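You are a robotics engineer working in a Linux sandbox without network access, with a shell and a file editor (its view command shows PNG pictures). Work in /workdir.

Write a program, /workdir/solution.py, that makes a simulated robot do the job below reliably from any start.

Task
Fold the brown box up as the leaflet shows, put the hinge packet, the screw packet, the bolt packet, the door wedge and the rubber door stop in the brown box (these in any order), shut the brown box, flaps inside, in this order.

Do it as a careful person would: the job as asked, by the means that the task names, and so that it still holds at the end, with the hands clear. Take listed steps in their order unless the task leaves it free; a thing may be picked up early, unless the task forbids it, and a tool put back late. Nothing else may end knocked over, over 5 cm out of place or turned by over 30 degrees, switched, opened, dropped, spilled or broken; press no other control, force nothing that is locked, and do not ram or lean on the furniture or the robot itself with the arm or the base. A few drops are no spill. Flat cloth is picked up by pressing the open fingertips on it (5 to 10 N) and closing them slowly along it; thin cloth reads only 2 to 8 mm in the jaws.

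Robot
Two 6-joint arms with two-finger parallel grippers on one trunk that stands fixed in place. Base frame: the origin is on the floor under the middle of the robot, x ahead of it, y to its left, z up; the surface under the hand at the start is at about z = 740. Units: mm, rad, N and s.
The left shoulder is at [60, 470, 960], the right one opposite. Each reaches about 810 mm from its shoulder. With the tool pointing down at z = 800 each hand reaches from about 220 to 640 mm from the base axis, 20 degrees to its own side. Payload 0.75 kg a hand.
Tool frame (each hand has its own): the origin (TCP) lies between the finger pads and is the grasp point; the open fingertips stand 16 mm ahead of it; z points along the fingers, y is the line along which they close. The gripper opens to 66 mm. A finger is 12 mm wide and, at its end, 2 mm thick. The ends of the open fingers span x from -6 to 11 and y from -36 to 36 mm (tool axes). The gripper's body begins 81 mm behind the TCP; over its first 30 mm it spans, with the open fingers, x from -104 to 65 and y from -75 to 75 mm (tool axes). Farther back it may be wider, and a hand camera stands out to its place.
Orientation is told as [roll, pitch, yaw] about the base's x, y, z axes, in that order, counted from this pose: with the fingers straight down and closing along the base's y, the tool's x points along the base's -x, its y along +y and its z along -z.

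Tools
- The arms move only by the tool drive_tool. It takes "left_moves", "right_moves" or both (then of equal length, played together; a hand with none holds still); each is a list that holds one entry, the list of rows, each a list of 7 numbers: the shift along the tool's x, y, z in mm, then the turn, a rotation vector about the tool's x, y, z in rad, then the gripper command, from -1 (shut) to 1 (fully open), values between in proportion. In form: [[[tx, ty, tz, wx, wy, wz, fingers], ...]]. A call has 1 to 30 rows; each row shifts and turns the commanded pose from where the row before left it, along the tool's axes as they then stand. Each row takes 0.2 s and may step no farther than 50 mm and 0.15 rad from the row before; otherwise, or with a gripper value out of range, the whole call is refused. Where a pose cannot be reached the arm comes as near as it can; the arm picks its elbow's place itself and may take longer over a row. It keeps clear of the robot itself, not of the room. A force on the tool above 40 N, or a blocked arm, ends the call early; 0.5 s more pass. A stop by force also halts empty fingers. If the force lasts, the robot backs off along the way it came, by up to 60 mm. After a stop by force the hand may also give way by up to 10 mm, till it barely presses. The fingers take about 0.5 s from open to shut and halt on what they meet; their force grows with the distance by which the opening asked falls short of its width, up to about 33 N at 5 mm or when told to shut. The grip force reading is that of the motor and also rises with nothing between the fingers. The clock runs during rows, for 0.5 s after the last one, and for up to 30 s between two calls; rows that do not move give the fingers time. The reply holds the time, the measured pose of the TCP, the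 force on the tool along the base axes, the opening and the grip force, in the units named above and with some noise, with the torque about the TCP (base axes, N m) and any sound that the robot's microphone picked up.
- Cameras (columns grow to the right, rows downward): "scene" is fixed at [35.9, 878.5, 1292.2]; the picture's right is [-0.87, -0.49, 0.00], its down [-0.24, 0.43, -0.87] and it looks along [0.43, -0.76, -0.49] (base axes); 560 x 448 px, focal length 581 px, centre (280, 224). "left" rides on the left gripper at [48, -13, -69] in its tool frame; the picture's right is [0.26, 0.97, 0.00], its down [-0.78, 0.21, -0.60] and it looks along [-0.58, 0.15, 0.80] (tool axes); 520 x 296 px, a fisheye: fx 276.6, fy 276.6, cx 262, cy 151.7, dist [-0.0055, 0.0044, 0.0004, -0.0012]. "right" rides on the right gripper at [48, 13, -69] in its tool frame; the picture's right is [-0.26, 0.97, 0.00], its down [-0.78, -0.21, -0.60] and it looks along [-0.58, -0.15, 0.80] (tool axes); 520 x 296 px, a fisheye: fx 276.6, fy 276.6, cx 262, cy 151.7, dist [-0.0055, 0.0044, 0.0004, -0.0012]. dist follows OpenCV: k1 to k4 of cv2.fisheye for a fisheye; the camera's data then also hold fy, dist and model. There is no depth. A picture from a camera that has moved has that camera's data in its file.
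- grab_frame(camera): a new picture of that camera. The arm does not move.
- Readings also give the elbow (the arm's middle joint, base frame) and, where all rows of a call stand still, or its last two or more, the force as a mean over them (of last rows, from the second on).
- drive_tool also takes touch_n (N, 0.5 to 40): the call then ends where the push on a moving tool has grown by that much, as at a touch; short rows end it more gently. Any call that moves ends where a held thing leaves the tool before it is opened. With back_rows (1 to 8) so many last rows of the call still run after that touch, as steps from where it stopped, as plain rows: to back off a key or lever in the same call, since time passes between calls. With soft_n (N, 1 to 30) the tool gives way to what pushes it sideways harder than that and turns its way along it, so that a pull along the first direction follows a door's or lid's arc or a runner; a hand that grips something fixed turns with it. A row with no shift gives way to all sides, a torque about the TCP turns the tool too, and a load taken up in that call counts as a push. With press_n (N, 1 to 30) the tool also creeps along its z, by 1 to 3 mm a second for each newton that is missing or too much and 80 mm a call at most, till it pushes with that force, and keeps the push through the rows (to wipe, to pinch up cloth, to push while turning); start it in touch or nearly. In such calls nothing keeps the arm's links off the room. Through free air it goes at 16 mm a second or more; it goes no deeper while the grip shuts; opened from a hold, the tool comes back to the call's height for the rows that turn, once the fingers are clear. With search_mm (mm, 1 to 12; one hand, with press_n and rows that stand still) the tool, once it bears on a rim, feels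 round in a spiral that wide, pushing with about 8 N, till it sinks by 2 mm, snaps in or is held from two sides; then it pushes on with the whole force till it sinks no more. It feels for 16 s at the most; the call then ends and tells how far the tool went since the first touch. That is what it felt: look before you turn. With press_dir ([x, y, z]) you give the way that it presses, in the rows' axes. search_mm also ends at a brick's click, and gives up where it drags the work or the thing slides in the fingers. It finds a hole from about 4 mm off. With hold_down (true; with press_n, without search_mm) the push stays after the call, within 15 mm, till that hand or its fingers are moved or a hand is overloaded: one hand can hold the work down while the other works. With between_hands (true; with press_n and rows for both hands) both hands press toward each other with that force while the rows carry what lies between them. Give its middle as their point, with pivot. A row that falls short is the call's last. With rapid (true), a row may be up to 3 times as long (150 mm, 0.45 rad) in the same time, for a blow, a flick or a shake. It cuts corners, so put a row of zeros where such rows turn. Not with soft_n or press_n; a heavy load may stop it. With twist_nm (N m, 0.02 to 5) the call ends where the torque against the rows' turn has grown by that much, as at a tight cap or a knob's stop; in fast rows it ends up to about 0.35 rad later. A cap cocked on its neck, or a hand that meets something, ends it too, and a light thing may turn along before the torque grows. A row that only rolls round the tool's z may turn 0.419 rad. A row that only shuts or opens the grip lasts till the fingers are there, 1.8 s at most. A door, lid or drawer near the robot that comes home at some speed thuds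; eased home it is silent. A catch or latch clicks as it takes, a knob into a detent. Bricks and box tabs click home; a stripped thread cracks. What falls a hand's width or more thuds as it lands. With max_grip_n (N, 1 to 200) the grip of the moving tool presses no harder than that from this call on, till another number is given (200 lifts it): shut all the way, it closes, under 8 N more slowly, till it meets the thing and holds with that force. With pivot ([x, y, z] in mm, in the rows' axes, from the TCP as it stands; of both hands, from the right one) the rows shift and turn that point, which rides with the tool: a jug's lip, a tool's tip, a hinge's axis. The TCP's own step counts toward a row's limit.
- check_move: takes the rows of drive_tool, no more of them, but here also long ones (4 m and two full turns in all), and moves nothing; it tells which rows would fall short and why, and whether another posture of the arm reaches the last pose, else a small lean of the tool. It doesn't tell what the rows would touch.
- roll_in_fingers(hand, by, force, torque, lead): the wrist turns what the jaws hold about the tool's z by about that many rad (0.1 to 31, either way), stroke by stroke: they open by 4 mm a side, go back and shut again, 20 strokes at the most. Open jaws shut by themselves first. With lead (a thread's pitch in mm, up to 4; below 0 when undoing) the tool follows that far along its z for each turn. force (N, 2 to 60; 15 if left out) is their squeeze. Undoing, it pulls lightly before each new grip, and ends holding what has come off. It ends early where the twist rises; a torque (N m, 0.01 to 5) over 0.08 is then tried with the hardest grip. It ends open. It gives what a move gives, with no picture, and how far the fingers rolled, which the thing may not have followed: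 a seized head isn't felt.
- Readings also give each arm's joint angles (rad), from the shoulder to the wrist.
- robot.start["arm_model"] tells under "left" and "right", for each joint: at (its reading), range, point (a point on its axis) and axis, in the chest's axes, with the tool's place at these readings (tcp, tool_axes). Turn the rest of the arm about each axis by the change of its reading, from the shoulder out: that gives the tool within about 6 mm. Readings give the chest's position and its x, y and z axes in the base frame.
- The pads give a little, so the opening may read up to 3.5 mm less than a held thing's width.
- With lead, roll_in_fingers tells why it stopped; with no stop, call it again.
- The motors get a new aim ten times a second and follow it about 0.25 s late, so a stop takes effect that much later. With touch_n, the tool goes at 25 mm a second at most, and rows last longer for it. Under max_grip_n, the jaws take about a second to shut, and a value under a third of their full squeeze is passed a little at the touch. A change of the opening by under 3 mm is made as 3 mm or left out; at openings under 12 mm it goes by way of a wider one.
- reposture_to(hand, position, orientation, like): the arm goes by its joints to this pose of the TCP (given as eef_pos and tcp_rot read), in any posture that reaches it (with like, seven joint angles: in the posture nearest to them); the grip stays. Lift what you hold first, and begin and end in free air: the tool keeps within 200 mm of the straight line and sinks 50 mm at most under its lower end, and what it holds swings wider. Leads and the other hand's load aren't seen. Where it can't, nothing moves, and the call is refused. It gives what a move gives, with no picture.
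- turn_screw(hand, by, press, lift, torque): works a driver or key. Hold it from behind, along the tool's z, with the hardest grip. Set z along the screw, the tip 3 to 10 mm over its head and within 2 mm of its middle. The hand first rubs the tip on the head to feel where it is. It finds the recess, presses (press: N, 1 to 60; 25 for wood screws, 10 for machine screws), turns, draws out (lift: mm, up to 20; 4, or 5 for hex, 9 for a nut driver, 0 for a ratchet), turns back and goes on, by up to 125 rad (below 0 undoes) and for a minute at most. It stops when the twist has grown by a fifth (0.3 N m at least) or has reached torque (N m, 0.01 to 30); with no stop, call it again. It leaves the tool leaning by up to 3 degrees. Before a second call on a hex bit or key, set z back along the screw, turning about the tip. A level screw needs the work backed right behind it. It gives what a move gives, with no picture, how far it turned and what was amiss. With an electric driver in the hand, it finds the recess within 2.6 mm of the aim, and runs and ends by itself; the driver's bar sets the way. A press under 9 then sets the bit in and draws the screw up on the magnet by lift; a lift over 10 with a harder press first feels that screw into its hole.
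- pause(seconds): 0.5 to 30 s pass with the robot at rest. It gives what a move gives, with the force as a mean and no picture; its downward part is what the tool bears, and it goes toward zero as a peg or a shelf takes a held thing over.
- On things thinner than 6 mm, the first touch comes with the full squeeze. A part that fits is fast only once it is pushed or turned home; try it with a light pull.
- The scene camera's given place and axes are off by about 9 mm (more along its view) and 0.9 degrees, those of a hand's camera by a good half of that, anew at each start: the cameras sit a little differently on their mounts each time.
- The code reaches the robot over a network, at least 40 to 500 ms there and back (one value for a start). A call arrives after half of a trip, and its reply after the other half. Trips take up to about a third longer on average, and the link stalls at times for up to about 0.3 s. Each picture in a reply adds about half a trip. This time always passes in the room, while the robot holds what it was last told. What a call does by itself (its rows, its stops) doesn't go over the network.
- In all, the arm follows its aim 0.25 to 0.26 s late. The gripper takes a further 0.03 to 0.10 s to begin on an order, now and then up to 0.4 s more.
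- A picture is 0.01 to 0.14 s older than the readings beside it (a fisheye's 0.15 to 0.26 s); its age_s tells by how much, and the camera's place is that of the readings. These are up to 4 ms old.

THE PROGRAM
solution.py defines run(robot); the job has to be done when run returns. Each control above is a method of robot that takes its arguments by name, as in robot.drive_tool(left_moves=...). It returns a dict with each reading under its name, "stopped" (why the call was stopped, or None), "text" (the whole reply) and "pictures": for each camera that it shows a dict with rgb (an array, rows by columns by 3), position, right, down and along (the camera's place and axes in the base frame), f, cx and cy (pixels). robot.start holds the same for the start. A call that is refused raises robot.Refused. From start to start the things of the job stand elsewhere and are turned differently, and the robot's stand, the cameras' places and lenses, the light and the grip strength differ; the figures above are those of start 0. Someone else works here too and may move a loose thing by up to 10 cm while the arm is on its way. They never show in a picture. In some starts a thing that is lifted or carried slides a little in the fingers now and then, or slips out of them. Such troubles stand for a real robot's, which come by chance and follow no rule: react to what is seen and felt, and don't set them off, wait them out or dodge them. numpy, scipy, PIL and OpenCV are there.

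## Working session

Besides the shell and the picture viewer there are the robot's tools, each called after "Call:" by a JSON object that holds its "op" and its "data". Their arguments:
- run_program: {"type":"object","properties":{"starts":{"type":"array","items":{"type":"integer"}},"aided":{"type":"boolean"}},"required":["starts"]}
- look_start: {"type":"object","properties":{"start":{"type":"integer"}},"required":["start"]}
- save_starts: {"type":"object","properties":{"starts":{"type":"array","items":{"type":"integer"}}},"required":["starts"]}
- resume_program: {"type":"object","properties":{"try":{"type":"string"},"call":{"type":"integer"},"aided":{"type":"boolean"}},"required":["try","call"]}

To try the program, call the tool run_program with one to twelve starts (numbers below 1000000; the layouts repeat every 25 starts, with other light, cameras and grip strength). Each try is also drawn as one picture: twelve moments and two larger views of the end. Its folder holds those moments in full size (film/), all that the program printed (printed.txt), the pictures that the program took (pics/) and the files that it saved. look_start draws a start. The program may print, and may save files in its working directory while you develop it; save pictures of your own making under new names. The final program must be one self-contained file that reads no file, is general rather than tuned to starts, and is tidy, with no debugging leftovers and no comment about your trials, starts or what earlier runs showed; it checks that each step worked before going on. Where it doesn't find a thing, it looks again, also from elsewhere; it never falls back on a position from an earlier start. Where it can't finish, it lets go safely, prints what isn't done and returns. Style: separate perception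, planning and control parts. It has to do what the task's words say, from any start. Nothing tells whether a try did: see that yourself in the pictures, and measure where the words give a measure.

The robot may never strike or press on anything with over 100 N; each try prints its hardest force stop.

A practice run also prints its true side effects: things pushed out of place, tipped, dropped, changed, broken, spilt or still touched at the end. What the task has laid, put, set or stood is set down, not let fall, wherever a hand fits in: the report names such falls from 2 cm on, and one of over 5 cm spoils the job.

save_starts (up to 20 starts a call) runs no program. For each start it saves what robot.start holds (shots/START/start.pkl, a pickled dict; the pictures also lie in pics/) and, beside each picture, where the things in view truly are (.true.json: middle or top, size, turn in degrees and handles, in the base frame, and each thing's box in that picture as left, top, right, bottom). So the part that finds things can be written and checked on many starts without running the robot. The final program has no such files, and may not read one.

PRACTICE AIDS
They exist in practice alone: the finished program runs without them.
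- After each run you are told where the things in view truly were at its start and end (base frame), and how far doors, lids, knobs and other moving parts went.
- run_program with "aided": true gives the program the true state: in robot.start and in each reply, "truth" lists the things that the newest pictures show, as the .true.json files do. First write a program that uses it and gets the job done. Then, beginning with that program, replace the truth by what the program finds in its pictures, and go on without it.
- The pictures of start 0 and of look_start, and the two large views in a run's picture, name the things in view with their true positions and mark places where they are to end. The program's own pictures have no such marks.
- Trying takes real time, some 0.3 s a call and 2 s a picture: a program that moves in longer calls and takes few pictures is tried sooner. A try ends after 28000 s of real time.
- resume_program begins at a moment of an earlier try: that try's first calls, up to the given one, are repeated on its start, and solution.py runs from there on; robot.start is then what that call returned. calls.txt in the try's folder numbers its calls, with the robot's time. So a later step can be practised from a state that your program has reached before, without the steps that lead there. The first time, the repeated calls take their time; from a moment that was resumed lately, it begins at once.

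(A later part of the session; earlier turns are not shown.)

Call:
{"op": "run_program", "data": {"starts": [13,2,5,4,17,7,16,21,18,0], "aided": true}}

```text
start 13: the program ran to its end; ended at 1287 s after 549 calls; force stops 2, the hardest at 42 N; side effects: kit box lid is still touched; picture: runs/063_start13/film.png
truly, at the start (base frame, mm): brown box middle [402.0, 59.0, 741.0], turned -169.0 degrees; hinge packet middle [383.0, 365.0, 749.0], turned 11.0 degrees; brown box inside top [402.0, 57.0, 743.0], turned -169.0 degrees; screw packet middle [486.0, 335.0, 750.0], turned 81.0 degrees; bolt packet middle [290.0, 331.0, 749.0], turned 65.0 degrees; door wedge middle [427.0, -327.0, 750.0], turned 44.0 degrees; rubber door stop middle [310.0, -445.0, 750.0], turned 70.0 degrees; brown box inner wall middle [372.0, 216.0, 741.0], turned to -0.0 degrees (shut 90.0, open 0.0); brown box wall top middle [377.0, 189.0, 741.0], turned to -0.0 degrees (shut 90.0, open 0.0); brown box front wall middle [382.0, 163.0, 741.0], turned to -0.0 degrees (shut 90.0, open 0.0); brown box left front ear middle [510.0, 188.0, 741.0], turned to -0.0 degrees (shut 90.0, open 0.0); brown box right front ear middle [253.0, 140.0, 741.0], turned to -0.0 degrees (shut 90.0, open 0.0); brown box right back ear middle [293.0, -69.0, 741.0], turned to 0.0 degrees (shut 90.0, open 0.0); brown box left side middle [530.0, 83.0, 741.0], turned to 0.0 degrees (shut 90.0, open 0.0); brown box right side middle [273.0, 34.0, 741.0], turned to 0.0 degrees (shut 90.0, open 0.0); brown box right lid wing middle [322.0, -170.0, 741.0], turned to 0.0 degrees (shut 90.0, open 0.0)
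truly, at the end (base frame, mm): brown box middle [403.0, 0.0, 741.0], turned -178.0 degrees; hinge packet middle [344.0, 28.0, 752.0], turned -87.0 degrees; screw packet middle [456.0, 21.0, 753.0], turned 92.0 degrees; bolt packet middle [397.0, 22.0, 752.0], turned 94.0 degrees; door wedge middle [435.0, -46.0, 753.0], turned 1.0 degrees; rubber door stop middle [353.0, -44.0, 753.0], turned 163.0 degrees; brown box lid middle [403.0, -11.0, 821.0], turned to 65.1 degrees (shut 90.0, open 0.0); brown box lid flap middle [400.0, 75.0, 841.0], turned to 58.8 degrees (shut 90.0, open 0.0); brown box wall top middle [400.0, 79.0, 790.0], turned to 84.5 degrees (shut 90.0, open 0.0); brown box left lid wing middle [502.0, 3.0, 806.0], turned to 97.6 degrees (shut 90.0, open 0.0); brown box back wall middle [406.0, -81.0, 766.0], turned to 90.5 degrees (shut 90.0, open 0.0); brown box right lid wing middle [303.0, -4.0, 806.0], turned to 96.4 degrees (shut 90.0, open 0.0); brown box inner wall middle [400.0, 75.0, 767.0], turned to 94.6 degrees (shut 90.0, open 0.0); brown box front wall middle [400.0, 82.0, 766.0], turned to 89.4 degrees (shut 90.0, open 0.0); brown box left back ear middle [486.0, -75.0, 766.0], turned to 90.0 degrees (shut 90.0, open 0.0); brown box left side middle [510.0, 4.0, 766.0], turned to 88.9 degrees (shut 90.0, open 0.0)
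truly, parts that move: brown box inner wall turns from 90 (shut) to 0 (open) degrees: -0 at the start, -0 to 109.5 on the way, 94.6 at the end; brown box wall top turns from 90 (shut) to 0 (open) degrees: -0 at the start, -0.1 to 97 on the way, 84.5 at the end; brown box front wall turns from 90 (shut) to 0 (open) degrees: -0 at the start, -0.2 to 90.6 on the way, 89.4 at the end; brown box left front ear turns from 90 (shut) to 0 (open) degrees: -0 at the start, -28.6 to 161.7 on the way, 89.6 at the end; brown box right front ear turns from 90 (shut) to 0 (open) degrees: -0 at the start, -30.7 to 165.6 on the way, 89.6 at the end; brown box right back ear turns from 90 (shut) to 0 (open) degrees: 0 at the start, -31 to 162.8 on the way, 82.3 at the end; brown box left side turns from 90 (shut) to 0 (open) degrees: 0 at the start, 0 to 149.6 on the way, 88.9 at the end; brown box right side turns from 90 (shut) to 0 (open) degrees: 0 at the start, 0 to 150.1 on the way, 89.5 at the end

start 2: the program ran to its end; ended at 1425 s after 556 calls; force stops 1, the hardest at 40 N; side effects: none; picture: runs/063_start2/film.png
truly, at the start (base frame, mm): brown box middle [426.0, -146.0, 741.0], turned 33.0 degrees; hinge packet middle [515.0, 300.0, 749.0], turned -39.0 degrees; brown box inside top [425.0, -145.0, 743.0], turned 33.0 degrees; screw packet middle [663.0, 267.0, 750.0], turned 45.0 degrees; bolt packet middle [329.0, 359.0, 749.0], turned 79.0 degrees; door wedge middle [449.0, -466.0, 750.0], turned 81.0 degrees; rubber door stop middle [376.0, -403.0, 750.0], turned -92.0 degrees; brown box left side middle [316.0, -217.0, 741.0], turned to 0.0 degrees (shut 90.0, open 0.0); brown box left front ear middle [374.0, -307.0, 741.0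], turned to -0.0 degrees (shut 90.0, open 0.0); brown box front wall middle [483.0, -235.0, 741.0], turned to -0.0 degrees (shut 90.0, open 0.0); brown box left back ear middle [259.0, -129.0, 741.0], turned to 0.0 degrees (shut 90.0, open 0.0); brown box back wall middle [368.0, -58.0, 741.0], turned to -0.0 degrees (shut 90.0, open 0.0); brown box wall top middle [498.0, -258.0, 741.0], turned to -0.0 degrees (shut 90.0, open 0.0); brown box inner wall middle [512.0, -281.0, 741.0], turned to -0.0 degrees (shut 90.0, open 0.0); brown box lid flap middle [262.0, 108.0, 741.0], turned to 0.0 degrees (shut 90.0, open 0.0); brown box lid middle [314.0, 27.0, 741.0], turned to -0.0 degrees (shut 90.0, open 0.0)
truly, at the end (base frame, mm): brown box middle [401.0, -36.0, 741.0], turned -2.0 degrees; hinge packet middle [543.0, 418.0, 749.0], turned -90.0 degrees; brown box inside top [401.0, -34.0, 743.0], turned -2.0 degrees; screw packet middle [663.0, 267.0, 750.0], turned 45.0 degrees; bolt packet middle [319.0, 442.0, 749.0], turned 90.0 degrees; door wedge middle [449.0, -466.0, 750.0], turned 81.0 degrees; rubber door stop middle [376.0, -403.0, 750.0], turned -92.0 degrees; brown box inner wall middle [399.0, -133.0, 803.0], turned to 60.2 degrees (shut 90.0, open 0.0); brown box wall top middle [398.0, -148.0, 782.0], turned to 21.3 degrees (shut 90.0, open 0.0); brown box front wall middle [399.0, -132.0, 760.0], turned to 51.3 degrees (shut 90.0, open 0.0); brown box left front ear middle [320.0, -114.0, 768.0], turned to 85.3 degrees (shut 90.0, open 0.0); brown box right front ear middle [479.0, -119.0, 768.0], turned to 84.9 degrees (shut 90.0, open 0.0); brown box left side middle [293.0, -33.0, 766.0], turned to 85.9 degrees (shut 90.0, open 0.0); brown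 box right side middle [510.0, -39.0, 766.0], turned to 84.0 degrees (shut 90.0, open 0.0); brown box lid flap middle [410.0, 266.0, 742.0], turned to 0.7 degrees (shut 90.0, open 0.0); brown box left back ear middle [322.0, 47.0, 767.0], turned to 84.4 degrees (shut 90.0, open 0.0)
truly, parts that move: brown box left side turns from 90 (shut) to 0 (open) degrees: 0 at the start, 0 to 151.3 on the way, 85.9 at the end; brown box left front ear turns from 90 (shut) to 0 (open) degrees: -0 at the start, -34.4 to 160.8 on the way, 85.3 at the end; brown box front wall turns from 90 (shut) to 0 (open) degrees: -0 at the start, -0.2 to 90.5 on the way, 51.3 at the end; brown box left back ear turns from 90 (shut) to 0 (open) degrees: 0 at the start, -34.7 to 163.6 on the way, 84.4 at the end; brown box back wall turns from 90 (shut) to 0 (open) degrees: -0 at the start, -2.5 to 3 on the way, -1.1 at the end; brown box wall top turns from 90 (shut) to 0 (open) degrees: -0 at the start, -2.2 to 97.4 on the way, 21.3 at the end; brown box inner wall turns from 90 (shut) to 0 (open) degrees: -0 at the start, -0 to 130.8 on the way, 60.2 at the end; brown box lid flap turns from 90 (shut) to 0 (open) degrees: 0 at the start, 0 to 1.3 on the way, 0.7 at the end

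start 5: the program ran to its end; ended at 1172 s after 489 calls; force stops 0; side effects: none; picture: runs/063_start5/film.png
truly, at the start (base frame, mm): brown box middle [449.0, -17.0, 741.0], turned 7.0 degrees; hinge packet middle [346.0, 353.0, 749.0], turned 73.0 degrees; brown box inside top [449.0, -15.0, 743.0], turned 7.0 degrees; screw packet middle [462.0, 401.0, 750.0], turned -91.0 degrees; bolt packet middle [706.0, 257.0, 749.0], turned -14.0 degrees; door wedge middle [566.0, -321.0, 750.0], turned 132.0 degrees; rubber door stop middle [365.0, -448.0, 750.0], turned -143.0 degrees; brown box left front ear middle [332.0, -140.0, 741.0], turned to -0.0 degrees (shut 90.0, open 0.0); brown box left lid wing middle [304.0, 176.0, 741.0], turned to 0.0 degrees (shut 90.0, open 0.0); brown box left side middle [319.0, -33.0, 741.0], turned to 0.0 degrees (shut 90.0, open 0.0); brown box left back ear middle [307.0, 72.0, 741.0], turned to 0.0 degrees (shut 90.0, open 0.0); brown box lid middle [424.0, 188.0, 741.0], turned to 0.0 degrees (shut 90.0, open 0.0); brown box front wall middle [462.0, -122.0, 741.0], turned to -0.0 degrees (shut 90.0, open 0.0); brown box wall top middle [465.0, -149.0, 741.0], turned to -0.0 degrees (shut 90.0, open 0.0); brown box back wall middle [436.0, 88.0, 741.0], turned to -0.0 degrees (shut 90.0, open 0.0); brown box lid flap middle [412.0, 283.0, 741.0], turned to 0.0 degrees (shut 90.0, open 0.0)
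truly, at the end (base frame, mm): brown box middle [392.0, -33.0, 741.0], turned -2.0 degrees; hinge packet middle [333.0, -48.0, 752.0], turned 90.0 degrees; brown box inside top [392.0, -31.0, 743.0], turned -2.0 degrees; screw packet middle [465.0, 409.0, 750.0], turned -92.0 degrees; bolt packet middle [404.0, -12.0, 752.0], turned 92.0 degrees; door wedge middle [566.0, -321.0, 750.0], turned 132.0 degrees; rubber door stop middle [365.0, -448.0, 750.0], turned -143.0 degrees; brown box lid flap middle [399.0, 221.0, 859.0], turned to 70.9 degrees (shut 90.0, open 0.0); brown box right lid wing middle [496.0, 149.0, 819.0], turned to 97.5 degrees (shut 90.0, open 0.0); brown box lid middle [397.0, 158.0, 801.0], turned to 2.8 degrees (shut 90.0, open 0.0); brown box left lid wing middle [297.0, 154.0, 819.0], turned to 97.0 degrees (shut 90.0, open 0.0); brown box back wall middle [395.0, 70.0, 752.0], turned to 26.9 degrees (shut 90.0, open 0.0); brown box wall top middle [390.0, -111.0, 790.0], turned to 83.3 degrees (shut 90.0, open 0.0); brown box right back ear middle [474.0, 46.0, 766.0], turned to 84.2 degrees (shut 90.0, open 0.0); brown box front wall middle [390.0, -115.0, 766.0], turned to 89.4 degrees (shut 90.0, open 0.0); brown box inner wall middle [390.0, -108.0, 767.0], turned to 95.8 degrees (shut 90.0, open 0.0)
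truly, parts that move: brown box left front ear turns from 90 (shut) to 0 (open) degrees: -0 at the start, -30.8 to 162.7 on the way, 89.6 at the end; brown box left lid wing turns from 90 (shut) to 0 (open) degrees: 0 at the start, 0 to 172 on the way, 97 at the end; brown box left side turns from 90 (shut) to 0 (open) degrees: 0 at the start, 0 to 150.2 on the way, 89.6 at the end; brown box left back ear turns from 90 (shut) to 0 (open) degrees: 0 at the start, -31.1 to 162.3 on the way, 85.7 at the end; brown box lid turns from 90 (shut) to 0 (open) degrees: 0 at the start, -0.5 to 19.7 on the way, 2.8 at the end; brown box front wall turns from 90 (shut) to 0 (open) degrees: -0 at the start, -0.2 to 90.6 on the way, 89.4 at the end; brown box wall top turns from 90 (shut) to 0 (open) degrees: -0 at the start, -0 to 90.1 on the way, 83.3 at the end; brown box back wall turns from 90 (shut) to 0 (open) degrees: -0 at the start, -3.6 to 58.9 on the way, 26.9 at the end

start 4: the program ran to its end; ended at 1542 s after 602 calls; force stops 1, the hardest at 40 N; side effects: kit box lid is still touched; picture: runs/063_start4/film.png
truly, at the start (base frame, mm): brown box middle [459.0, 131.0, 741.0], turned -177.0 degrees; hinge packet middle [354.0, 348.0, 749.0], turned 21.0 degrees; brown box inside top [460.0, 129.0, 743.0], turned -177.0 degrees; screw packet middle [558.0, 423.0, 750.0], turned 46.0 degrees; bolt packet middle [632.0, 296.0, 749.0], turned 2.0 degrees; door wedge middle [474.0, -320.0, 750.0], turned 117.0 degrees; rubber door stop middle [345.0, -352.0, 750.0], turned 109.0 degrees; brown box inner wall middle [452.0, 290.0, 741.0], turned to -0.0 degrees (shut 90.0, open 0.0); brown box wall top middle [453.0, 264.0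, 741.0], turned to -0.0 degrees (shut 90.0, open 0.0); brown box right lid wing middle [350.0, -85.0, 741.0], turned to 0.0 degrees (shut 90.0, open 0.0); brown box front wall middle [454.0, 236.0, 741.0], turned to -0.0 degrees (shut 90.0, open 0.0); brown box right back ear middle [334.0, 19.0, 741.0], turned to 0.0 degrees (shut 90.0, open 0.0); brown box right front ear middle [324.0, 231.0, 741.0], turned to -0.0 degrees (shut 90.0, open 0.0); brown box lid middle [470.0, -75.0, 741.0], turned to 0.0 degrees (shut 90.0, open 0.0); brown box back wall middle [465.0, 25.0, 741.0], turned to -0.0 degrees (shut 90.0, open 0.0); brown box right side middle [329.0, 124.0, 741.0], turned to 0.0 degrees (shut 90.0, open 0.0)
truly, at the end (base frame, mm): brown box middle [401.0, 5.0, 741.0], turned -178.0 degrees; hinge packet middle [342.0, 33.0, 752.0], turned 92.0 degrees; screw packet middle [448.0, 26.0, 753.0], turned -88.0 degrees; bolt packet middle [397.0, 29.0, 752.0], turned 92.0 degrees; door wedge middle [429.0, -42.0, 753.0], turned -178.0 degrees; rubber door stop middle [347.0, -38.0, 753.0], turned 111.0 degrees; brown box lid middle [401.0, -5.0, 817.0], turned to 68.5 degrees (shut 90.0, open 0.0); brown box lid flap middle [398.0, 83.0, 834.0], turned to 53.9 degrees (shut 90.0, open 0.0); brown box wall top middle [398.0, 83.0, 790.0], turned to 85.7 degrees (shut 90.0, open 0.0); brown box back wall middle [404.0, -76.0, 766.0], turned to 90.5 degrees (shut 90.0, open 0.0); brown box right lid wing middle [302.0, 1.0, 801.0], turned to 98.5 degrees (shut 90.0, open 0.0); brown box front wall middle [398.0, 87.0, 766.0], turned to 89.4 degrees (shut 90.0, open 0.0); brown box left side middle [508.0, 9.0, 766.0], turned to 89.0 degrees (shut 90.0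, open 0.0); brown box right side middle [294.0, 1.0, 766.0], turned to 89.1 degrees (shut 90.0, open 0.0); brown box right back ear middle [324.0, -76.0, 766.0], turned to 90.0 degrees (shut 90.0, open 0.0); box leaflet middle [762.0, 5.0, 873.0], turned -106.0 degrees
truly, parts that move: brown box inner wall turns from 90 (shut) to 0 (open) degrees: -0 at the start, -0 to 109.9 on the way, 93.4 at the end; brown box wall top turns from 90 (shut) to 0 (open) degrees: -0 at the start, -0 to 97.8 on the way, 85.7 at the end; brown box right lid wing turns from 90 (shut) to 0 (open) degrees: 0 at the start, 0 to 172 on the way, 98.5 at the end; brown box front wall turns from 90 (shut) to 0 (open) degrees: -0 at the start, -0.2 to 90.6 on the way, 89.4 at the end; brown box right back ear turns from 90 (shut) to 0 (open) degrees: 0 at the start, -33.4 to 161.7 on the way, 90 at the end; brown box right front ear turns from 90 (shut) to 0 (open) degrees: -0 at the start, -33.1 to 160.3 on the way, 89.6 at the end; brown box lid turns from 90 (shut) to 0 (open) degrees: 0 at the start, -0.7 to 68.5 on the way, 68.5 at the end; brown box back wall turns from 90 (shut) to 0 (open) degrees: -0 at the start, -1.7 to 90.5 on the way, 90.5 at the end

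start 17: the program ran to its end; ended at 1394 s after 624 calls; force stops 2, the hardest at 42 N; side effects: none; picture: runs/063_start17/film.png
truly, at the start (base frame, mm): brown box middle [358.0, 66.0, 741.0], turned -170.0 degrees; hinge packet middle [226.0, 352.0, 749.0], turned 25.0 degrees; brown box inside top [358.0, 64.0, 743.0], turned -170.0 degrees; screw packet middle [567.0, 426.0, 750.0], turned 42.0 degrees; bolt packet middle [467.0, 357.0, 749.0], turned -53.0 degrees; door wedge middle [282.0, -412.0, 750.0], turned 168.0 degrees; rubber door stop middle [642.0, -150.0, 750.0], turned 124.0 degrees; brown box inner wall middle [330.0, 223.0, 741.0], turned to -0.0 degrees (shut 90.0, open 0.0); brown box wall top middle [335.0, 197.0, 741.0], turned to -0.0 degrees (shut 90.0, open 0.0); brown box right back ear middle [248.0, -61.0, 741.0], turned to 0.0 degrees (shut 90.0, open 0.0); brown box front wall middle [340.0, 170.0, 741.0], turned to -0.0 degrees (shut 90.0, open 0.0); brown box right lid wing middle [275.0, -161.0, 741.0], turned to 0.0 degrees (shut 90.0, open 0.0); brown box back wall middle [376.0, -39.0, 741.0], turned to -0.0 degrees (shut 90.0, open 0.0); brown box left front ear middle [468.0, 194.0, 741.0], turned to -0.0 degrees (shut 90.0, open 0.0); brown box right side middle [229.0, 43.0, 741.0], turned to 0.0 degrees (shut 90.0, open 0.0); brown box lid middle [393.0, -138.0, 741.0], turned to 0.0 degrees (shut 90.0, open 0.0)
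truly, at the end (base frame, mm): brown box middle [386.0, 15.0, 741.0], turned 175.0 degrees; hinge packet middle [328.0, 38.0, 752.0], turned -95.0 degrees; brown box inside top [386.0, 14.0, 743.0], turned 175.0 degrees; screw packet middle [439.0, 33.0, 753.0], turned 85.0 degrees; bolt packet middle [386.0, 37.0, 752.0], turned -95.0 degrees; door wedge middle [410.0, -35.0, 753.0], turned 175.0 degrees; rubber door stop middle [631.0, -158.0, 750.0], turned 127.0 degrees; brown box left lid wing middle [470.0, -160.0, 837.0], turned to 96.9 degrees (shut 90.0, open 0.0); brown box lid flap middle [366.0, -210.0, 891.0], turned to 70.3 degrees (shut 90.0, open 0.0); brown box lid middle [370.0, -161.0, 821.0], turned to 4.7 degrees (shut 90.0, open 0.0); brown box left back ear middle [459.0, -72.0, 766.0], turned to 84.9 degrees (shut 90.0, open 0.0); brown box back wall middle [377.0, -85.0, 756.0], turned to 37.1 degrees (shut 90.0, open 0.0); brown box left side middle [493.0, 6.0, 766.0], turned to 89.0 degrees (shut 90.0, open 0.0); brown box right lid wing middle [272.0, -142.0, 837.0], turned to 96.7 degrees (shut 90.0, open 0.0); brown box right back ear middle [299.0, -57.0, 766.0], turned to 85.7 degrees (shut 90.0, open 0.0); brown box wall top middle [393.0, 94.0, 790.0], turned to 85.9 degrees (shut 90.0, open 0.0)
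truly, parts that move: brown box inner wall turns from 90 (shut) to 0 (open) degrees: -0 at the start, -0 to 109.4 on the way, 93.2 at the end; brown box wall top turns from 90 (shut) to 0 (open) degrees: -0 at the start, -0 to 97.2 on the way, 85.9 at the end; brown box right back ear turns from 90 (shut) to 0 (open) degrees: 0 at the start, -30.4 to 162.4 on the way, 85.7 at the end; brown box front wall turns from 90 (shut) to 0 (open) degrees: -0 at the start, -0.2 to 90.6 on the way, 89.4 at the end; brown box right lid wing turns from 90 (shut) to 0 (open) degrees: 0 at the start, 0 to 172 on the way, 96.7 at the end; brown box back wall turns from 90 (shut) to 0 (open) degrees: -0 at the start, -3.6 to 58 on the way, 37.1 at the end; brown box left front ear turns from 90 (shut) to 0 (open) degrees: -0 at the start, -27.3 to 158.1 on the way, 89.6 at the end; brown box right side turns from 90 (shut) to 0 (open) degrees: 0 at the start, 0 to 150 on the way, 89.1 at the end

start 7: the program ran to its end; ended at 1438 s after 607 calls; force stops 1, the hardest at 40 N; side effects: kit box lid is still touched; picture: runs/063_start7/film.png
truly, at the start (base frame, mm): brown box middle [365.0, 61.0, 741.0], turned 172.0 degrees; hinge packet middle [319.0, 301.0, 749.0], turned 156.0 degrees; brown box inside top [364.0, 60.0, 743.0], turned 172.0 degrees; screw packet middle [467.0, 426.0, 750.0], turned -70.0 degrees; bolt packet middle [558.0, 371.0, 749.0], turned 24.0 degrees; door wedge middle [357.0, -349.0, 750.0], turned -62.0 degrees; rubber door stop middle [243.0, -314.0, 750.0], turned 87.0 degrees; brown box lid middle [337.0, -143.0, 741.0], turned to 0.0 degrees (shut 90.0, open 0.0); brown box inner wall middle [386.0, 220.0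, 741.0], turned to -0.0 degrees (shut 90.0, open 0.0); brown box back wall middle [350.0, -43.0, 741.0], turned to -0.0 degrees (shut 90.0, open 0.0); brown box wall top middle [382.0, 193.0, 741.0], turned to -0.0 degrees (shut 90.0, open 0.0); brown box front wall middle [379.0, 166.0, 741.0], turned to -0.0 degrees (shut 90.0, open 0.0); brown box left front ear middle [508.0, 150.0, 741.0], turned to -0.0 degrees (shut 90.0, open 0.0); brown box right lid wing middle [217.0, -130.0, 741.0], turned to 0.0 degrees (shut 90.0, open 0.0); brown box left lid wing middle [456.0, -162.0, 741.0], turned to 0.0 degrees (shut 90.0, open 0.0); brown box lid flap middle [324.0, -238.0, 741.0], turned to 0.0 degrees (shut 90.0, open 0.0)
truly, at the end (base frame, mm): brown box middle [389.0, 18.0, 741.0], turned -179.0 degrees; hinge packet middle [332.0, 47.0, 752.0], turned 92.0 degrees; brown box inside top [389.0, 16.0, 743.0], turned -179.0 degrees; screw packet middle [444.0, 41.0, 753.0], turned -88.0 degrees; bolt packet middle [387.0, 37.0, 752.0], turned 91.0 degrees; rubber door stop middle [339.0, -26.0, 753.0], turned 177.0 degrees; brown box lid middle [389.0, 7.0, 818.0], turned to 67.3 degrees (shut 90.0, open 0.0); brown box lid flap middle [388.0, 94.0, 836.0], turned to 58.4 degrees (shut 90.0, open 0.0); brown box wall top middle [388.0, 96.0, 790.0], turned to 85.3 degrees (shut 90.0, open 0.0); brown box back wall middle [390.0, -64.0, 766.0], turned to 90.5 degrees (shut 90.0, open 0.0); brown box inner wall middle [388.0, 92.0, 767.0], turned to 93.8 degrees (shut 90.0, open 0.0); brown box right lid wing middle [289.0, 16.0, 803.0], turned to 95.3 degrees (shut 90.0, open 0.0); brown box front wall middle [387.0, 99.0, 766.0], turned to 89.4 degrees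 (shut 90.0, open 0.0); brown box left side middle [496.0, 19.0, 766.0], turned to 89.0 degrees (shut 90.0, open 0.0); brown box right side middle [282.0, 16.0, 766.0], turned to 89.4 degrees (shut 90.0, open 0.0); brown box right back ear middle [310.0, -62.0, 766.0], turned to 90.0 degrees (shut 90.0, open 0.0)
truly, parts that move: brown box lid turns from 90 (shut) to 0 (open) degrees: 0 at the start, -0.7 to 67.3 on the way, 67.3 at the end; brown box inner wall turns from 90 (shut) to 0 (open) degrees: -0 at the start, -0 to 109.6 on the way, 93.8 at the end; brown box back wall turns from 90 (shut) to 0 (open) degrees: -0 at the start, -2.2 to 90.5 on the way, 90.5 at the end; brown box wall top turns from 90 (shut) to 0 (open) degrees: -0 at the start, -0 to 96.7 on the way, 85.3 at the end; brown box front wall turns from 90 (shut) to 0 (open) degrees: -0 at the start, -0.2 to 90.3 on the way, 89.4 at the end; brown box left front ear turns from 90 (shut) to 0 (open) degrees: -0 at the start, -28.3 to 160.6 on the way, 89.6 at the end; brown box right lid wing turns from 90 (shut) to 0 (open) degrees: 0 at the start, 0 to 172 on the way, 95.3 at the end; brown box left lid wing turns from 90 (shut) to 0 (open) degrees: 0 at the start, 0 to 172 on the way, 97.8 at the end

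start 16: the program ran to its end; ended at 1382 s after 563 calls; force stops 1, the hardest at 40 N; side effects: none; picture: runs/063_start16/film.png
truly, at the start (base frame, mm): brown box middle [429.0, 27.0, 741.0], turned 180.0 degrees; hinge packet middle [352.0, 379.0, 749.0], turned 75.0 degrees; brown box inside top [429.0, 26.0, 743.0], turned 180.0 degrees; screw packet middle [729.0, 370.0, 750.0], turned -111.0 degrees; bolt packet middle [575.0, 288.0, 749.0], turned 180.0 degrees; door wedge middle [576.0, -402.0, 750.0], turned -148.0 degrees; rubber door stop middle [443.0, -401.0, 750.0], turned 143.0 degrees; brown box right back ear middle [298.0, -77.0, 741.0], turned to 0.0 degrees (shut 90.0, open 0.0); brown box back wall middle [428.0, -79.0, 741.0], turned to -0.0 degrees (shut 90.0, open 0.0); brown box right lid wing middle [307.0, -181.0, 741.0], turned to 0.0 degrees (shut 90.0, open 0.0); brown box right side middle [298.0, 28.0, 741.0], turned to 0.0 degrees (shut 90.0, open 0.0); brown box lid middle [427.0, -179.0, 741.0], turned to 0.0 degrees (shut 90.0, open 0.0); brown box inner wall middle [430.0, 187.0, 741.0], turned to -0.0 degrees (shut 90.0, open 0.0); brown box right front ear middle [299.0, 136.0, 741.0], turned to -0.0 degrees (shut 90.0, open 0.0); brown box wall top middle [430.0, 160.0, 741.0], turned to -0.0 degrees (shut 90.0, open 0.0); brown box front wall middle [430.0, 133.0, 741.0], turned to -0.0 degrees (shut 90.0, open 0.0)
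truly, at the end (base frame, mm): brown box middle [390.0, 47.0, 741.0], turned 171.0 degrees; hinge packet middle [352.0, 379.0, 749.0], turned 75.0 degrees; brown box inside top [390.0, 45.0, 743.0], turned 171.0 degrees; screw packet middle [729.0, 370.0, 750.0], turned -111.0 degrees; bolt packet middle [575.0, 288.0, 749.0], turned 180.0 degrees; door wedge middle [576.0, -402.0, 750.0], turned -148.0 degrees; rubber door stop middle [443.0, -401.0, 750.0], turned 143.0 degrees; brown box inner wall middle [405.0, 136.0, 795.0], turned to 73.0 degrees (shut 90.0, open 0.0); brown box wall top middle [408.0, 157.0, 783.0], turned to 31.8 degrees (shut 90.0, open 0.0); brown box right front ear middle [325.0, 139.0, 767.0], turned to 85.9 degrees (shut 90.0, open 0.0); brown box front wall middle [406.0, 142.0, 761.0], turned to 52.1 degrees (shut 90.0, open 0.0); brown box left front ear middle [482.0, 114.0, 768.0], turned to 84.8 degrees (shut 90.0, open 0.0); brown box right side middle [284.0, 64.0, 766.0], turned to 86.5 degrees (shut 90.0, open 0.0); brown box left side middle [497.0, 29.0, 766.0], turned to 85.6 degrees (shut 90.0, open 0.0); brown box right back ear middle [297.0, -20.0, 767.0], turned to 83.1 degrees (shut 90.0, open 0.0); brown box lid flap middle [342.0, -252.0, 742.0], turned to 1.4 degrees (shut 90.0, open 0.0)
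truly, parts that move: brown box right back ear turns from 90 (shut) to 0 (open) degrees: 0 at the start, -30 to 162.2 on the way, 83.1 at the end; brown box back wall turns from 90 (shut) to 0 (open) degrees: -0 at the start, -4.5 to 0.3 on the way, -0 at the end; brown box right lid wing turns from 90 (shut) to 0 (open) degrees: 0 at the start, 0 to 0.5 on the way, 0.4 at the end; brown box right side turns from 90 (shut) to 0 (open) degrees: 0 at the start, 0 to 149.9 on the way, 86.5 at the end; brown box lid turns from 90 (shut) to 0 (open) degrees: 0 at the start, -0.4 to 3.5 on the way, -0.4 at the end; brown box inner wall turns from 90 (shut) to 0 (open) degrees: -0 at the start, -1.4 to 122.5 on the way, 73 at the end; brown box right front ear turns from 90 (shut) to 0 (open) degrees: -0 at the start, -29.8 to 162.4 on the way, 85.9 at the end; brown box wall top turns from 90 (shut) to 0 (open) degrees: -0 at the start, -0 to 96.8 on the way, 31.8 at the end

start 21: the program ran to its end; ended at 1263 s after 565 calls; force stops 2, the hardest at 49 N; side effects: kit box lid is still touched; picture: runs/063_start21/film.png
truly, at the start (base frame, mm): brown box middle [386.0, 104.0, 741.0], turned 166.0 degrees; hinge packet middle [233.0, 410.0, 749.0], turned 26.0 degrees; brown box inside top [385.0, 103.0, 743.0], turned 166.0 degrees; screw packet middle [353.0, 493.0, 750.0], turned 166.0 degrees; bolt packet middle [489.0, 394.0, 749.0], turned 20.0 degrees; door wedge middle [379.0, -322.0, 750.0], turned 88.0 degrees; rubber door stop middle [483.0, -353.0, 750.0], turned -86.0 degrees; brown box right front ear middle [285.0, 240.0, 741.0], turned to -0.0 degrees (shut 90.0, open 0.0); brown box right lid wing middle [218.0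, -69.0, 741.0], turned to 0.0 degrees (shut 90.0, open 0.0); brown box inner wall middle [424.0, 260.0, 741.0], turned to -0.0 degrees (shut 90.0, open 0.0); brown box lid middle [336.0, -96.0, 741.0], turned to 0.0 degrees (shut 90.0, open 0.0); brown box right back ear middle [234.0, 34.0, 741.0], turned to 0.0 degrees (shut 90.0, open 0.0); brown box wall top middle [418.0, 234.0, 741.0], turned to -0.0 degrees (shut 90.0, open 0.0); brown box back wall middle [360.0, 2.0, 741.0], turned to -0.0 degrees (shut 90.0, open 0.0); brown box front wall middle [411.0, 207.0, 741.0], turned to -0.0 degrees (shut 90.0, open 0.0); brown box lid flap middle [312.0, -189.0, 741.0], turned to 0.0 degrees (shut 90.0, open 0.0)
truly, at the end (base frame, mm): brown box middle [378.0, 10.0, 741.0], turned -179.0 degrees; hinge packet middle [322.0, 40.0, 752.0], turned -89.0 degrees; screw packet middle [428.0, 31.0, 753.0], turned 90.0 degrees; bolt packet middle [373.0, 29.0, 752.0], turned -90.0 degrees; door wedge middle [406.0, -39.0, 753.0], turned 0.0 degrees; rubber door stop middle [328.0, -33.0, 753.0], turned -85.0 degrees; brown box lid middle [378.0, 0.0, 818.0], turned to 67.6 degrees (shut 90.0, open 0.0); brown box lid flap middle [378.0, 88.0, 836.0], turned to 54.2 degrees (shut 90.0, open 0.0); brown box wall top middle [378.0, 89.0, 790.0], turned to 88.1 degrees (shut 90.0, open 0.0); brown box back wall middle [379.0, -71.0, 766.0], turned to 90.5 degrees (shut 90.0, open 0.0); brown box right lid wing middle [278.0, 9.0, 802.0], turned to 94.8 degrees (shut 90.0, open 0.0); brown box front wall middle [378.0, 92.0, 766.0], turned to 89.4 degrees (shut 90.0, open 0.0); brown box left side middle [485.0, 11.0, 766.0], turned to 89.1 degrees (shut 90.0, open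 0.0); brown box right back ear middle [299.0, -69.0, 766.0], turned to 90.0 degrees (shut 90.0, open 0.0); brown box right side middle [271.0, 9.0, 766.0], turned to 89.1 degrees (shut 90.0, open 0.0); box leaflet middle [720.0, -22.0, 873.0], turned -92.0 degrees
truly, parts that move: brown box right front ear turns from 90 (shut) to 0 (open) degrees: -0 at the start, -30.8 to 160.4 on the way, 89.6 at the end; brown box right lid wing turns from 90 (shut) to 0 (open) degrees: 0 at the start, 0 to 172 on the way, 94.8 at the end; brown box inner wall turns from 90 (shut) to 0 (open) degrees: -0 at the start, -0 to 110.3 on the way, 90.8 at the end; brown box lid turns from 90 (shut) to 0 (open) degrees: 0 at the start, -0.9 to 67.6 on the way, 67.6 at the end; brown box right back ear turns from 90 (shut) to 0 (open) degrees: 0 at the start, -31 to 162.7 on the way, 90 at the end; brown box wall top turns from 90 (shut) to 0 (open) degrees: -0 at the start, -0 to 97.7 on the way, 88.1 at the end; brown box back wall turns from 90 (shut) to 0 (open) degrees: -0 at the start, -1.3 to 90.5 on the way, 90.5 at the end; brown box front wall turns from 90 (shut) to 0 (open) degrees: -0 at the start, -0.2 to 90.6 on the way, 89.4 at the end

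start 18: the program ran to its end; ended at 1700 s after 584 calls; force stops 0; side effects: kit box is still touched; kit box inner is still touched; picture: runs/063_start18/film.png
truly, at the start (base frame, mm): brown box middle [461.0, 43.0, 741.0], turned 159.0 degrees; hinge packet middle [404.0, 324.0, 749.0], turned -69.0 degrees; brown box inside top [461.0, 41.0, 743.0], turned 159.0 degrees; screw packet middle [696.0, 212.0, 750.0], turned 88.0 degrees; bolt packet middle [558.0, 347.0, 749.0], turned -21.0 degrees; door wedge middle [339.0, -347.0, 750.0], turned 100.0 degrees; rubber door stop middle [532.0, -321.0, 750.0], turned -68.0 degrees; brown box right front ear middle [377.0, 190.0, 741.0], turned to -0.0 degrees (shut 90.0, open 0.0); brown box inner wall middle [518.0, 192.0, 741.0], turned to -0.0 degrees (shut 90.0, open 0.0); brown box wall top middle [509.0, 167.0, 741.0], turned to -0.0 degrees (shut 90.0, open 0.0); brown box right side middle [339.0, 89.0, 741.0], turned to 0.0 degrees (shut 90.0, open 0.0); brown box front wall middle [499.0, 142.0, 741.0], turned to -0.0 degrees (shut 90.0, open 0.0); brown box right lid wing middle [274.0, -110.0, 741.0], turned to 0.0 degrees (shut 90.0, open 0.0); brown box right back ear middle [302.0, -9.0, 741.0], turned to 0.0 degrees (shut 90.0, open 0.0); brown box lid middle [388.0, -150.0, 741.0], turned to 0.0 degrees (shut 90.0, open 0.0); brown box back wall middle [423.0, -56.0, 741.0], turned to -0.0 degrees (shut 90.0, open 0.0)
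truly, at the end (base frame, mm): brown box middle [272.0, 186.0, 933.0], turned 91.0 degrees; hinge packet middle [399.0, 378.0, 749.0], turned -90.0 degrees; brown box inside top [270.0, 186.0, 935.0], turned 91.0 degrees; screw packet middle [696.0, 212.0, 750.0], turned 88.0 degrees; bolt packet middle [558.0, 347.0, 749.0], turned -21.0 degrees; door wedge middle [334.0, -421.0, 750.0], turned -1.0 degrees; rubber door stop middle [529.0, -403.0, 750.0], turned 22.0 degrees; brown box front wall middle [355.0, 187.0, 952.0], turned to 90.2 degrees (shut 90.0, open 0.0); brown box inner wall middle [344.0, 186.0, 960.0], turned to 130.5 degrees (shut 90.0, open 0.0); brown box wall top middle [355.0, 186.0, 979.0], turned to 29.2 degrees (shut 90.0, open 0.0); brown box left side middle [275.0, 79.0, 954.0], turned to 89.6 degrees (shut 90.0, open 0.0); brown box right side middle [272.0, 292.0, 960.0], turned to 89.6 degrees (shut 90.0, open 0.0); brown box left back ear middle [194.0, 105.0, 961.0], turned to 84.6 degrees (shut 90.0, open 0.0); brown box right back ear middle [192.0, 264.0, 965.0], turned to 83.9 degrees (shut 90.0, open 0.0); brown box back wall middle [166.0, 185.0, 939.0], turned to -2.5 degrees (shut 90.0, open 0.0); brown box lid middle [66.0, 184.0, 940.0], turned to -1.3 degrees (shut 90.0, open 0.0)
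truly, parts that move: brown box right front ear turns from 90 (shut) to 0 (open) degrees: -0 at the start, -35.8 to 159.4 on the way, 89.8 at the end; brown box inner wall turns from 90 (shut) to 0 (open) degrees: -0 at the start, -0 to 136.3 on the way, 130.5 at the end; brown box wall top turns from 90 (shut) to 0 (open) degrees: -0 at the start, -0 to 84.8 on the way, 29.2 at the end; brown box right side turns from 90 (shut) to 0 (open) degrees: 0 at the start, 0 to 151.4 on the way, 89.6 at the end; brown box front wall turns from 90 (shut) to 0 (open) degrees: -0 at the start, -0.1 to 90.6 on the way, 90.2 at the end; brown box right lid wing turns from 90 (shut) to 0 (open) degrees: 0 at the start, 0 to 0.3 on the way, 0.2 at the end; brown box right back ear turns from 90 (shut) to 0 (open) degrees: 0 at the start, -36.1 to 161 on the way, 83.9 at the end; brown box lid turns from 90 (shut) to 0 (open) degrees: 0 at the start, -1.3 to 1.2 on the way, -1.3 at the end

start 0: the program ran to its end; ended at 1396 s after 507 calls; force stops 0; side effects: kit box lid is still touched; picture: runs/063_start0/film.png
truly, at the start (base frame, mm): brown box middle [407.0, 149.0, 741.0], turned -158.0 degrees; hinge packet middle [522.0, 496.0, 749.0], turned -24.0 degrees; brown box inside top [408.0, 147.0, 743.0], turned -158.0 degrees; screw packet middle [566.0, 350.0, 750.0], turned 66.0 degrees; bolt packet middle [383.0, 396.0, 749.0], turned 146.0 degrees; door wedge middle [301.0, -199.0, 750.0], turned 104.0 degrees; rubber door stop middle [459.0, -302.0, 750.0], turned -62.0 degrees; brown box right back ear middle [325.0, 3.0, 741.0], turned to 0.0 degrees (shut 90.0, open 0.0); brown box right lid wing middle [373.0, -90.0, 741.0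], turned to 0.0 degrees (shut 90.0, open 0.0); brown box lid middle [484.0, -43.0, 741.0], turned to 0.0 degrees (shut 90.0, open 0.0); brown box back wall middle [446.0, 50.0, 741.0], turned to -0.0 degrees (shut 90.0, open 0.0); brown box right side middle [286.0, 100.0, 741.0], turned to 0.0 degrees (shut 90.0, open 0.0); brown box wall top middle [358.0, 272.0, 741.0], turned to -0.0 degrees (shut 90.0, open 0.0); brown box front wall middle [368.0, 247.0, 741.0], turned to -0.0 degrees (shut 90.0, open 0.0); brown box inner wall middle [348.0, 297.0, 741.0], turned to -0.0 degrees (shut 90.0, open 0.0); brown box lid flap middle [519.0, -132.0, 741.0], turned to 0.0 degrees (shut 90.0, open 0.0)
truly, at the end (base frame, mm): brown box middle [399.0, 3.0, 741.0], turned -178.0 degrees; hinge packet middle [341.0, 31.0, 752.0], turned -88.0 degrees; brown box inside top [399.0, 1.0, 743.0], turned -178.0 degrees; screw packet middle [446.0, 25.0, 753.0], turned -90.0 degrees; bolt packet middle [392.0, 23.0, 752.0], turned 92.0 degrees; door wedge middle [428.0, -45.0, 753.0], turned 1.0 degrees; rubber door stop middle [344.0, -42.0, 753.0], turned -61.0 degrees; brown box lid middle [399.0, -8.0, 820.0], turned to 66.3 degrees (shut 90.0, open 0.0); brown box lid flap middle [396.0, 78.0, 839.0], turned to 56.9 degrees (shut 90.0, open 0.0); brown box wall top middle [396.0, 81.0, 790.0], turned to 88.9 degrees (shut 90.0, open 0.0); brown box right lid wing middle [300.0, -2.0, 804.0], turned to 98.5 degrees (shut 90.0, open 0.0); brown box back wall middle [402.0, -79.0, 766.0], turned to 90.5 degrees (shut 90.0, open 0.0); brown box front wall middle [396.0, 84.0, 766.0], turned to 89.4 degrees (shut 90.0, open 0.0); brown box left side middle [506.0, 7.0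, 766.0], turned to 89.2 degrees (shut 90.0, open 0.0); brown box right side middle [292.0, -2.0, 766.0], turned to 89.7 degrees (shut 90.0, open 0.0); brown box right back ear middle [322.0, -79.0, 766.0], turned to 90.0 degrees (shut 90.0, open 0.0)
truly, parts that move: brown box right back ear turns from 90 (shut) to 0 (open) degrees: 0 at the start, -34.9 to 160.6 on the way, 90 at the end; brown box right lid wing turns from 90 (shut) to 0 (open) degrees: 0 at the start, 0 to 172 on the way, 98.5 at the end; brown box lid turns from 90 (shut) to 0 (open) degrees: 0 at the start, -0.6 to 66.3 on the way, 66.3 at the end; brown box back wall turns from 90 (shut) to 0 (open) degrees: -0 at the start, -2.2 to 90.5 on the way, 90.5 at the end; brown box right side turns from 90 (shut) to 0 (open) degrees: 0 at the start, 0 to 151.2 on the way, 89.7 at the end; brown box wall top turns from 90 (shut) to 0 (open) degrees: -0 at the start, -0 to 98.1 on the way, 88.9 at the end; brown box front wall turns from 90 (shut) to 0 (open) degrees: -0 at the start, -0.2 to 90.6 on the way, 89.4 at the end; brown box inner wall turns from 90 (shut) to 0 (open) degrees: -0 at the start, -0 to 109.5 on the way, 90.1 at the end
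```

```bash
cd /workdir; for d in $(ls -d runs/* | tail -10); do echo "#### $d"; grep -E "^==|FAILED|^[a-z].*: " $d/out.txt | cut -c1-150 | sed 's/; the commanded.*//' | awk '/^==/{printf "%s@%s ",$2,$(NF-2);next}{print}'; echo; done
```

```text
#### runs/063_start0
0@0 1@261 2@405 3@766 4@913 5@1075 6@1332 7@1701 8@1869 9@2094 FAILED 504 UFuncTypeError(<ufunc 'multiply'>, (dtype('<U14'), dtype('float64'), None))

#### runs/063_start13
0@0 1@230 moving the door wedge aside: the door wedge is not in the fingers
2@334 raising a side: stopped in row 12 (left hand): the force on the tool passed its limit at 42 N (the readings are from after the stop)
folding the left side: stopped in row 2 (left hand): the force on the tool passed its limit at 40 N (the readings are from after the stop); the comman
3@720 4@868 5@1022 6@1295 7@1642 8@1809 9@1999 FAILED 546 UFuncTypeError(<ufunc 'multiply'>, (dtype('<U14'), dtype('float64'), None))

#### runs/063_start16
0@0 1@244 2@294 3@602 4@763 5@909 rolling the front wall till its tabs click home: stopped in row 9 (left hand): the force on the tool passed its limit at 40 N (the readings are from a
FAILED 560 Trouble('rolling the front wall till its tabs click home did not succeed')

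#### runs/063_start17
0@0 1@249 2@363 3@668 4@822 5@962 6@1200 folding the right lid wing: stopped in row 22 (right hand): the force on the tool passed its limit at 40 N (the readings are from after the stop); the
7@1630 8@1761 packing the door wedge: stopped in row 1 (right hand): the force on the tool passed its limit at 42 N (the readings are from after the stop); the comm
FAILED 621 Trouble('packing the rubber door stop did not succeed')

#### runs/063_start18
0@0 1@287 2@481 3@842 4@995 5@1159 FAILED 581 Trouble('rolling the front wall till its tabs click home did not succeed')

#### runs/063_start2
0@0 1@243 2@352 raising a side: stopped in row 15 (right hand): the force on the tool passed its limit at 40 N (the readings are from after the stop)
3@730 4@886 5@1033 FAILED 553 Trouble('rolling the front wall till its tabs click home did not succeed')

#### runs/063_start21
0@0 1@252 2@382 3@721 4@877 5@1020 6@1257 folding the right lid wing: stopped in row 14 (right hand): the force on the tool passed its limit at 40 N (the readings are from after the stop); the
7@1652 8@1785 packing the hinge packet: stopped in row 4 (left hand): the force on the tool passed its limit at 49 N (the readings are from after the stop); the com
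9@2048 FAILED 562 UFuncTypeError(<ufunc 'multiply'>, (dtype('<U14'), dtype('float64'), None))

#### runs/063_start4
0@0 1@241 2@404 3@738 4@884 5@1044 6@1386 folding the right lid wing: stopped in row 19 (right hand): the force on the tool passed its limit at 40 N (the readings are from after the stop); the
7@1792 8@1974 packing the screw packet: a finger has landed on something
packing the screw packet: stopped in row 7 (left hand): the held thing left the tool
9@2323 FAILED 599 UFuncTypeError(<ufunc 'multiply'>, (dtype('<U14'), dtype('float64'), None))

#### runs/063_start5
0@0 1@249 2@336 3@647 4@806 5@943 6@1143 7@1519 8@1675 FAILED 486 Trouble('packing the screw packet did not succeed')

#### runs/063_start7
0@0 1@257 2@426 3@785 4@933 5@1089 6@1275 folding the right lid wing: stopped in row 12 (right hand): the force on the tool passed its limit at 40 N (the readings are from after the stop); the
7@1672 8@1808 packing the screw packet: stopped in row 3 (left hand): the held thing left the tool
9@2233 FAILED 604 UFuncTypeError(<ufunc 'multiply'>, (dtype('<U14'), dtype('float64'), None))
```

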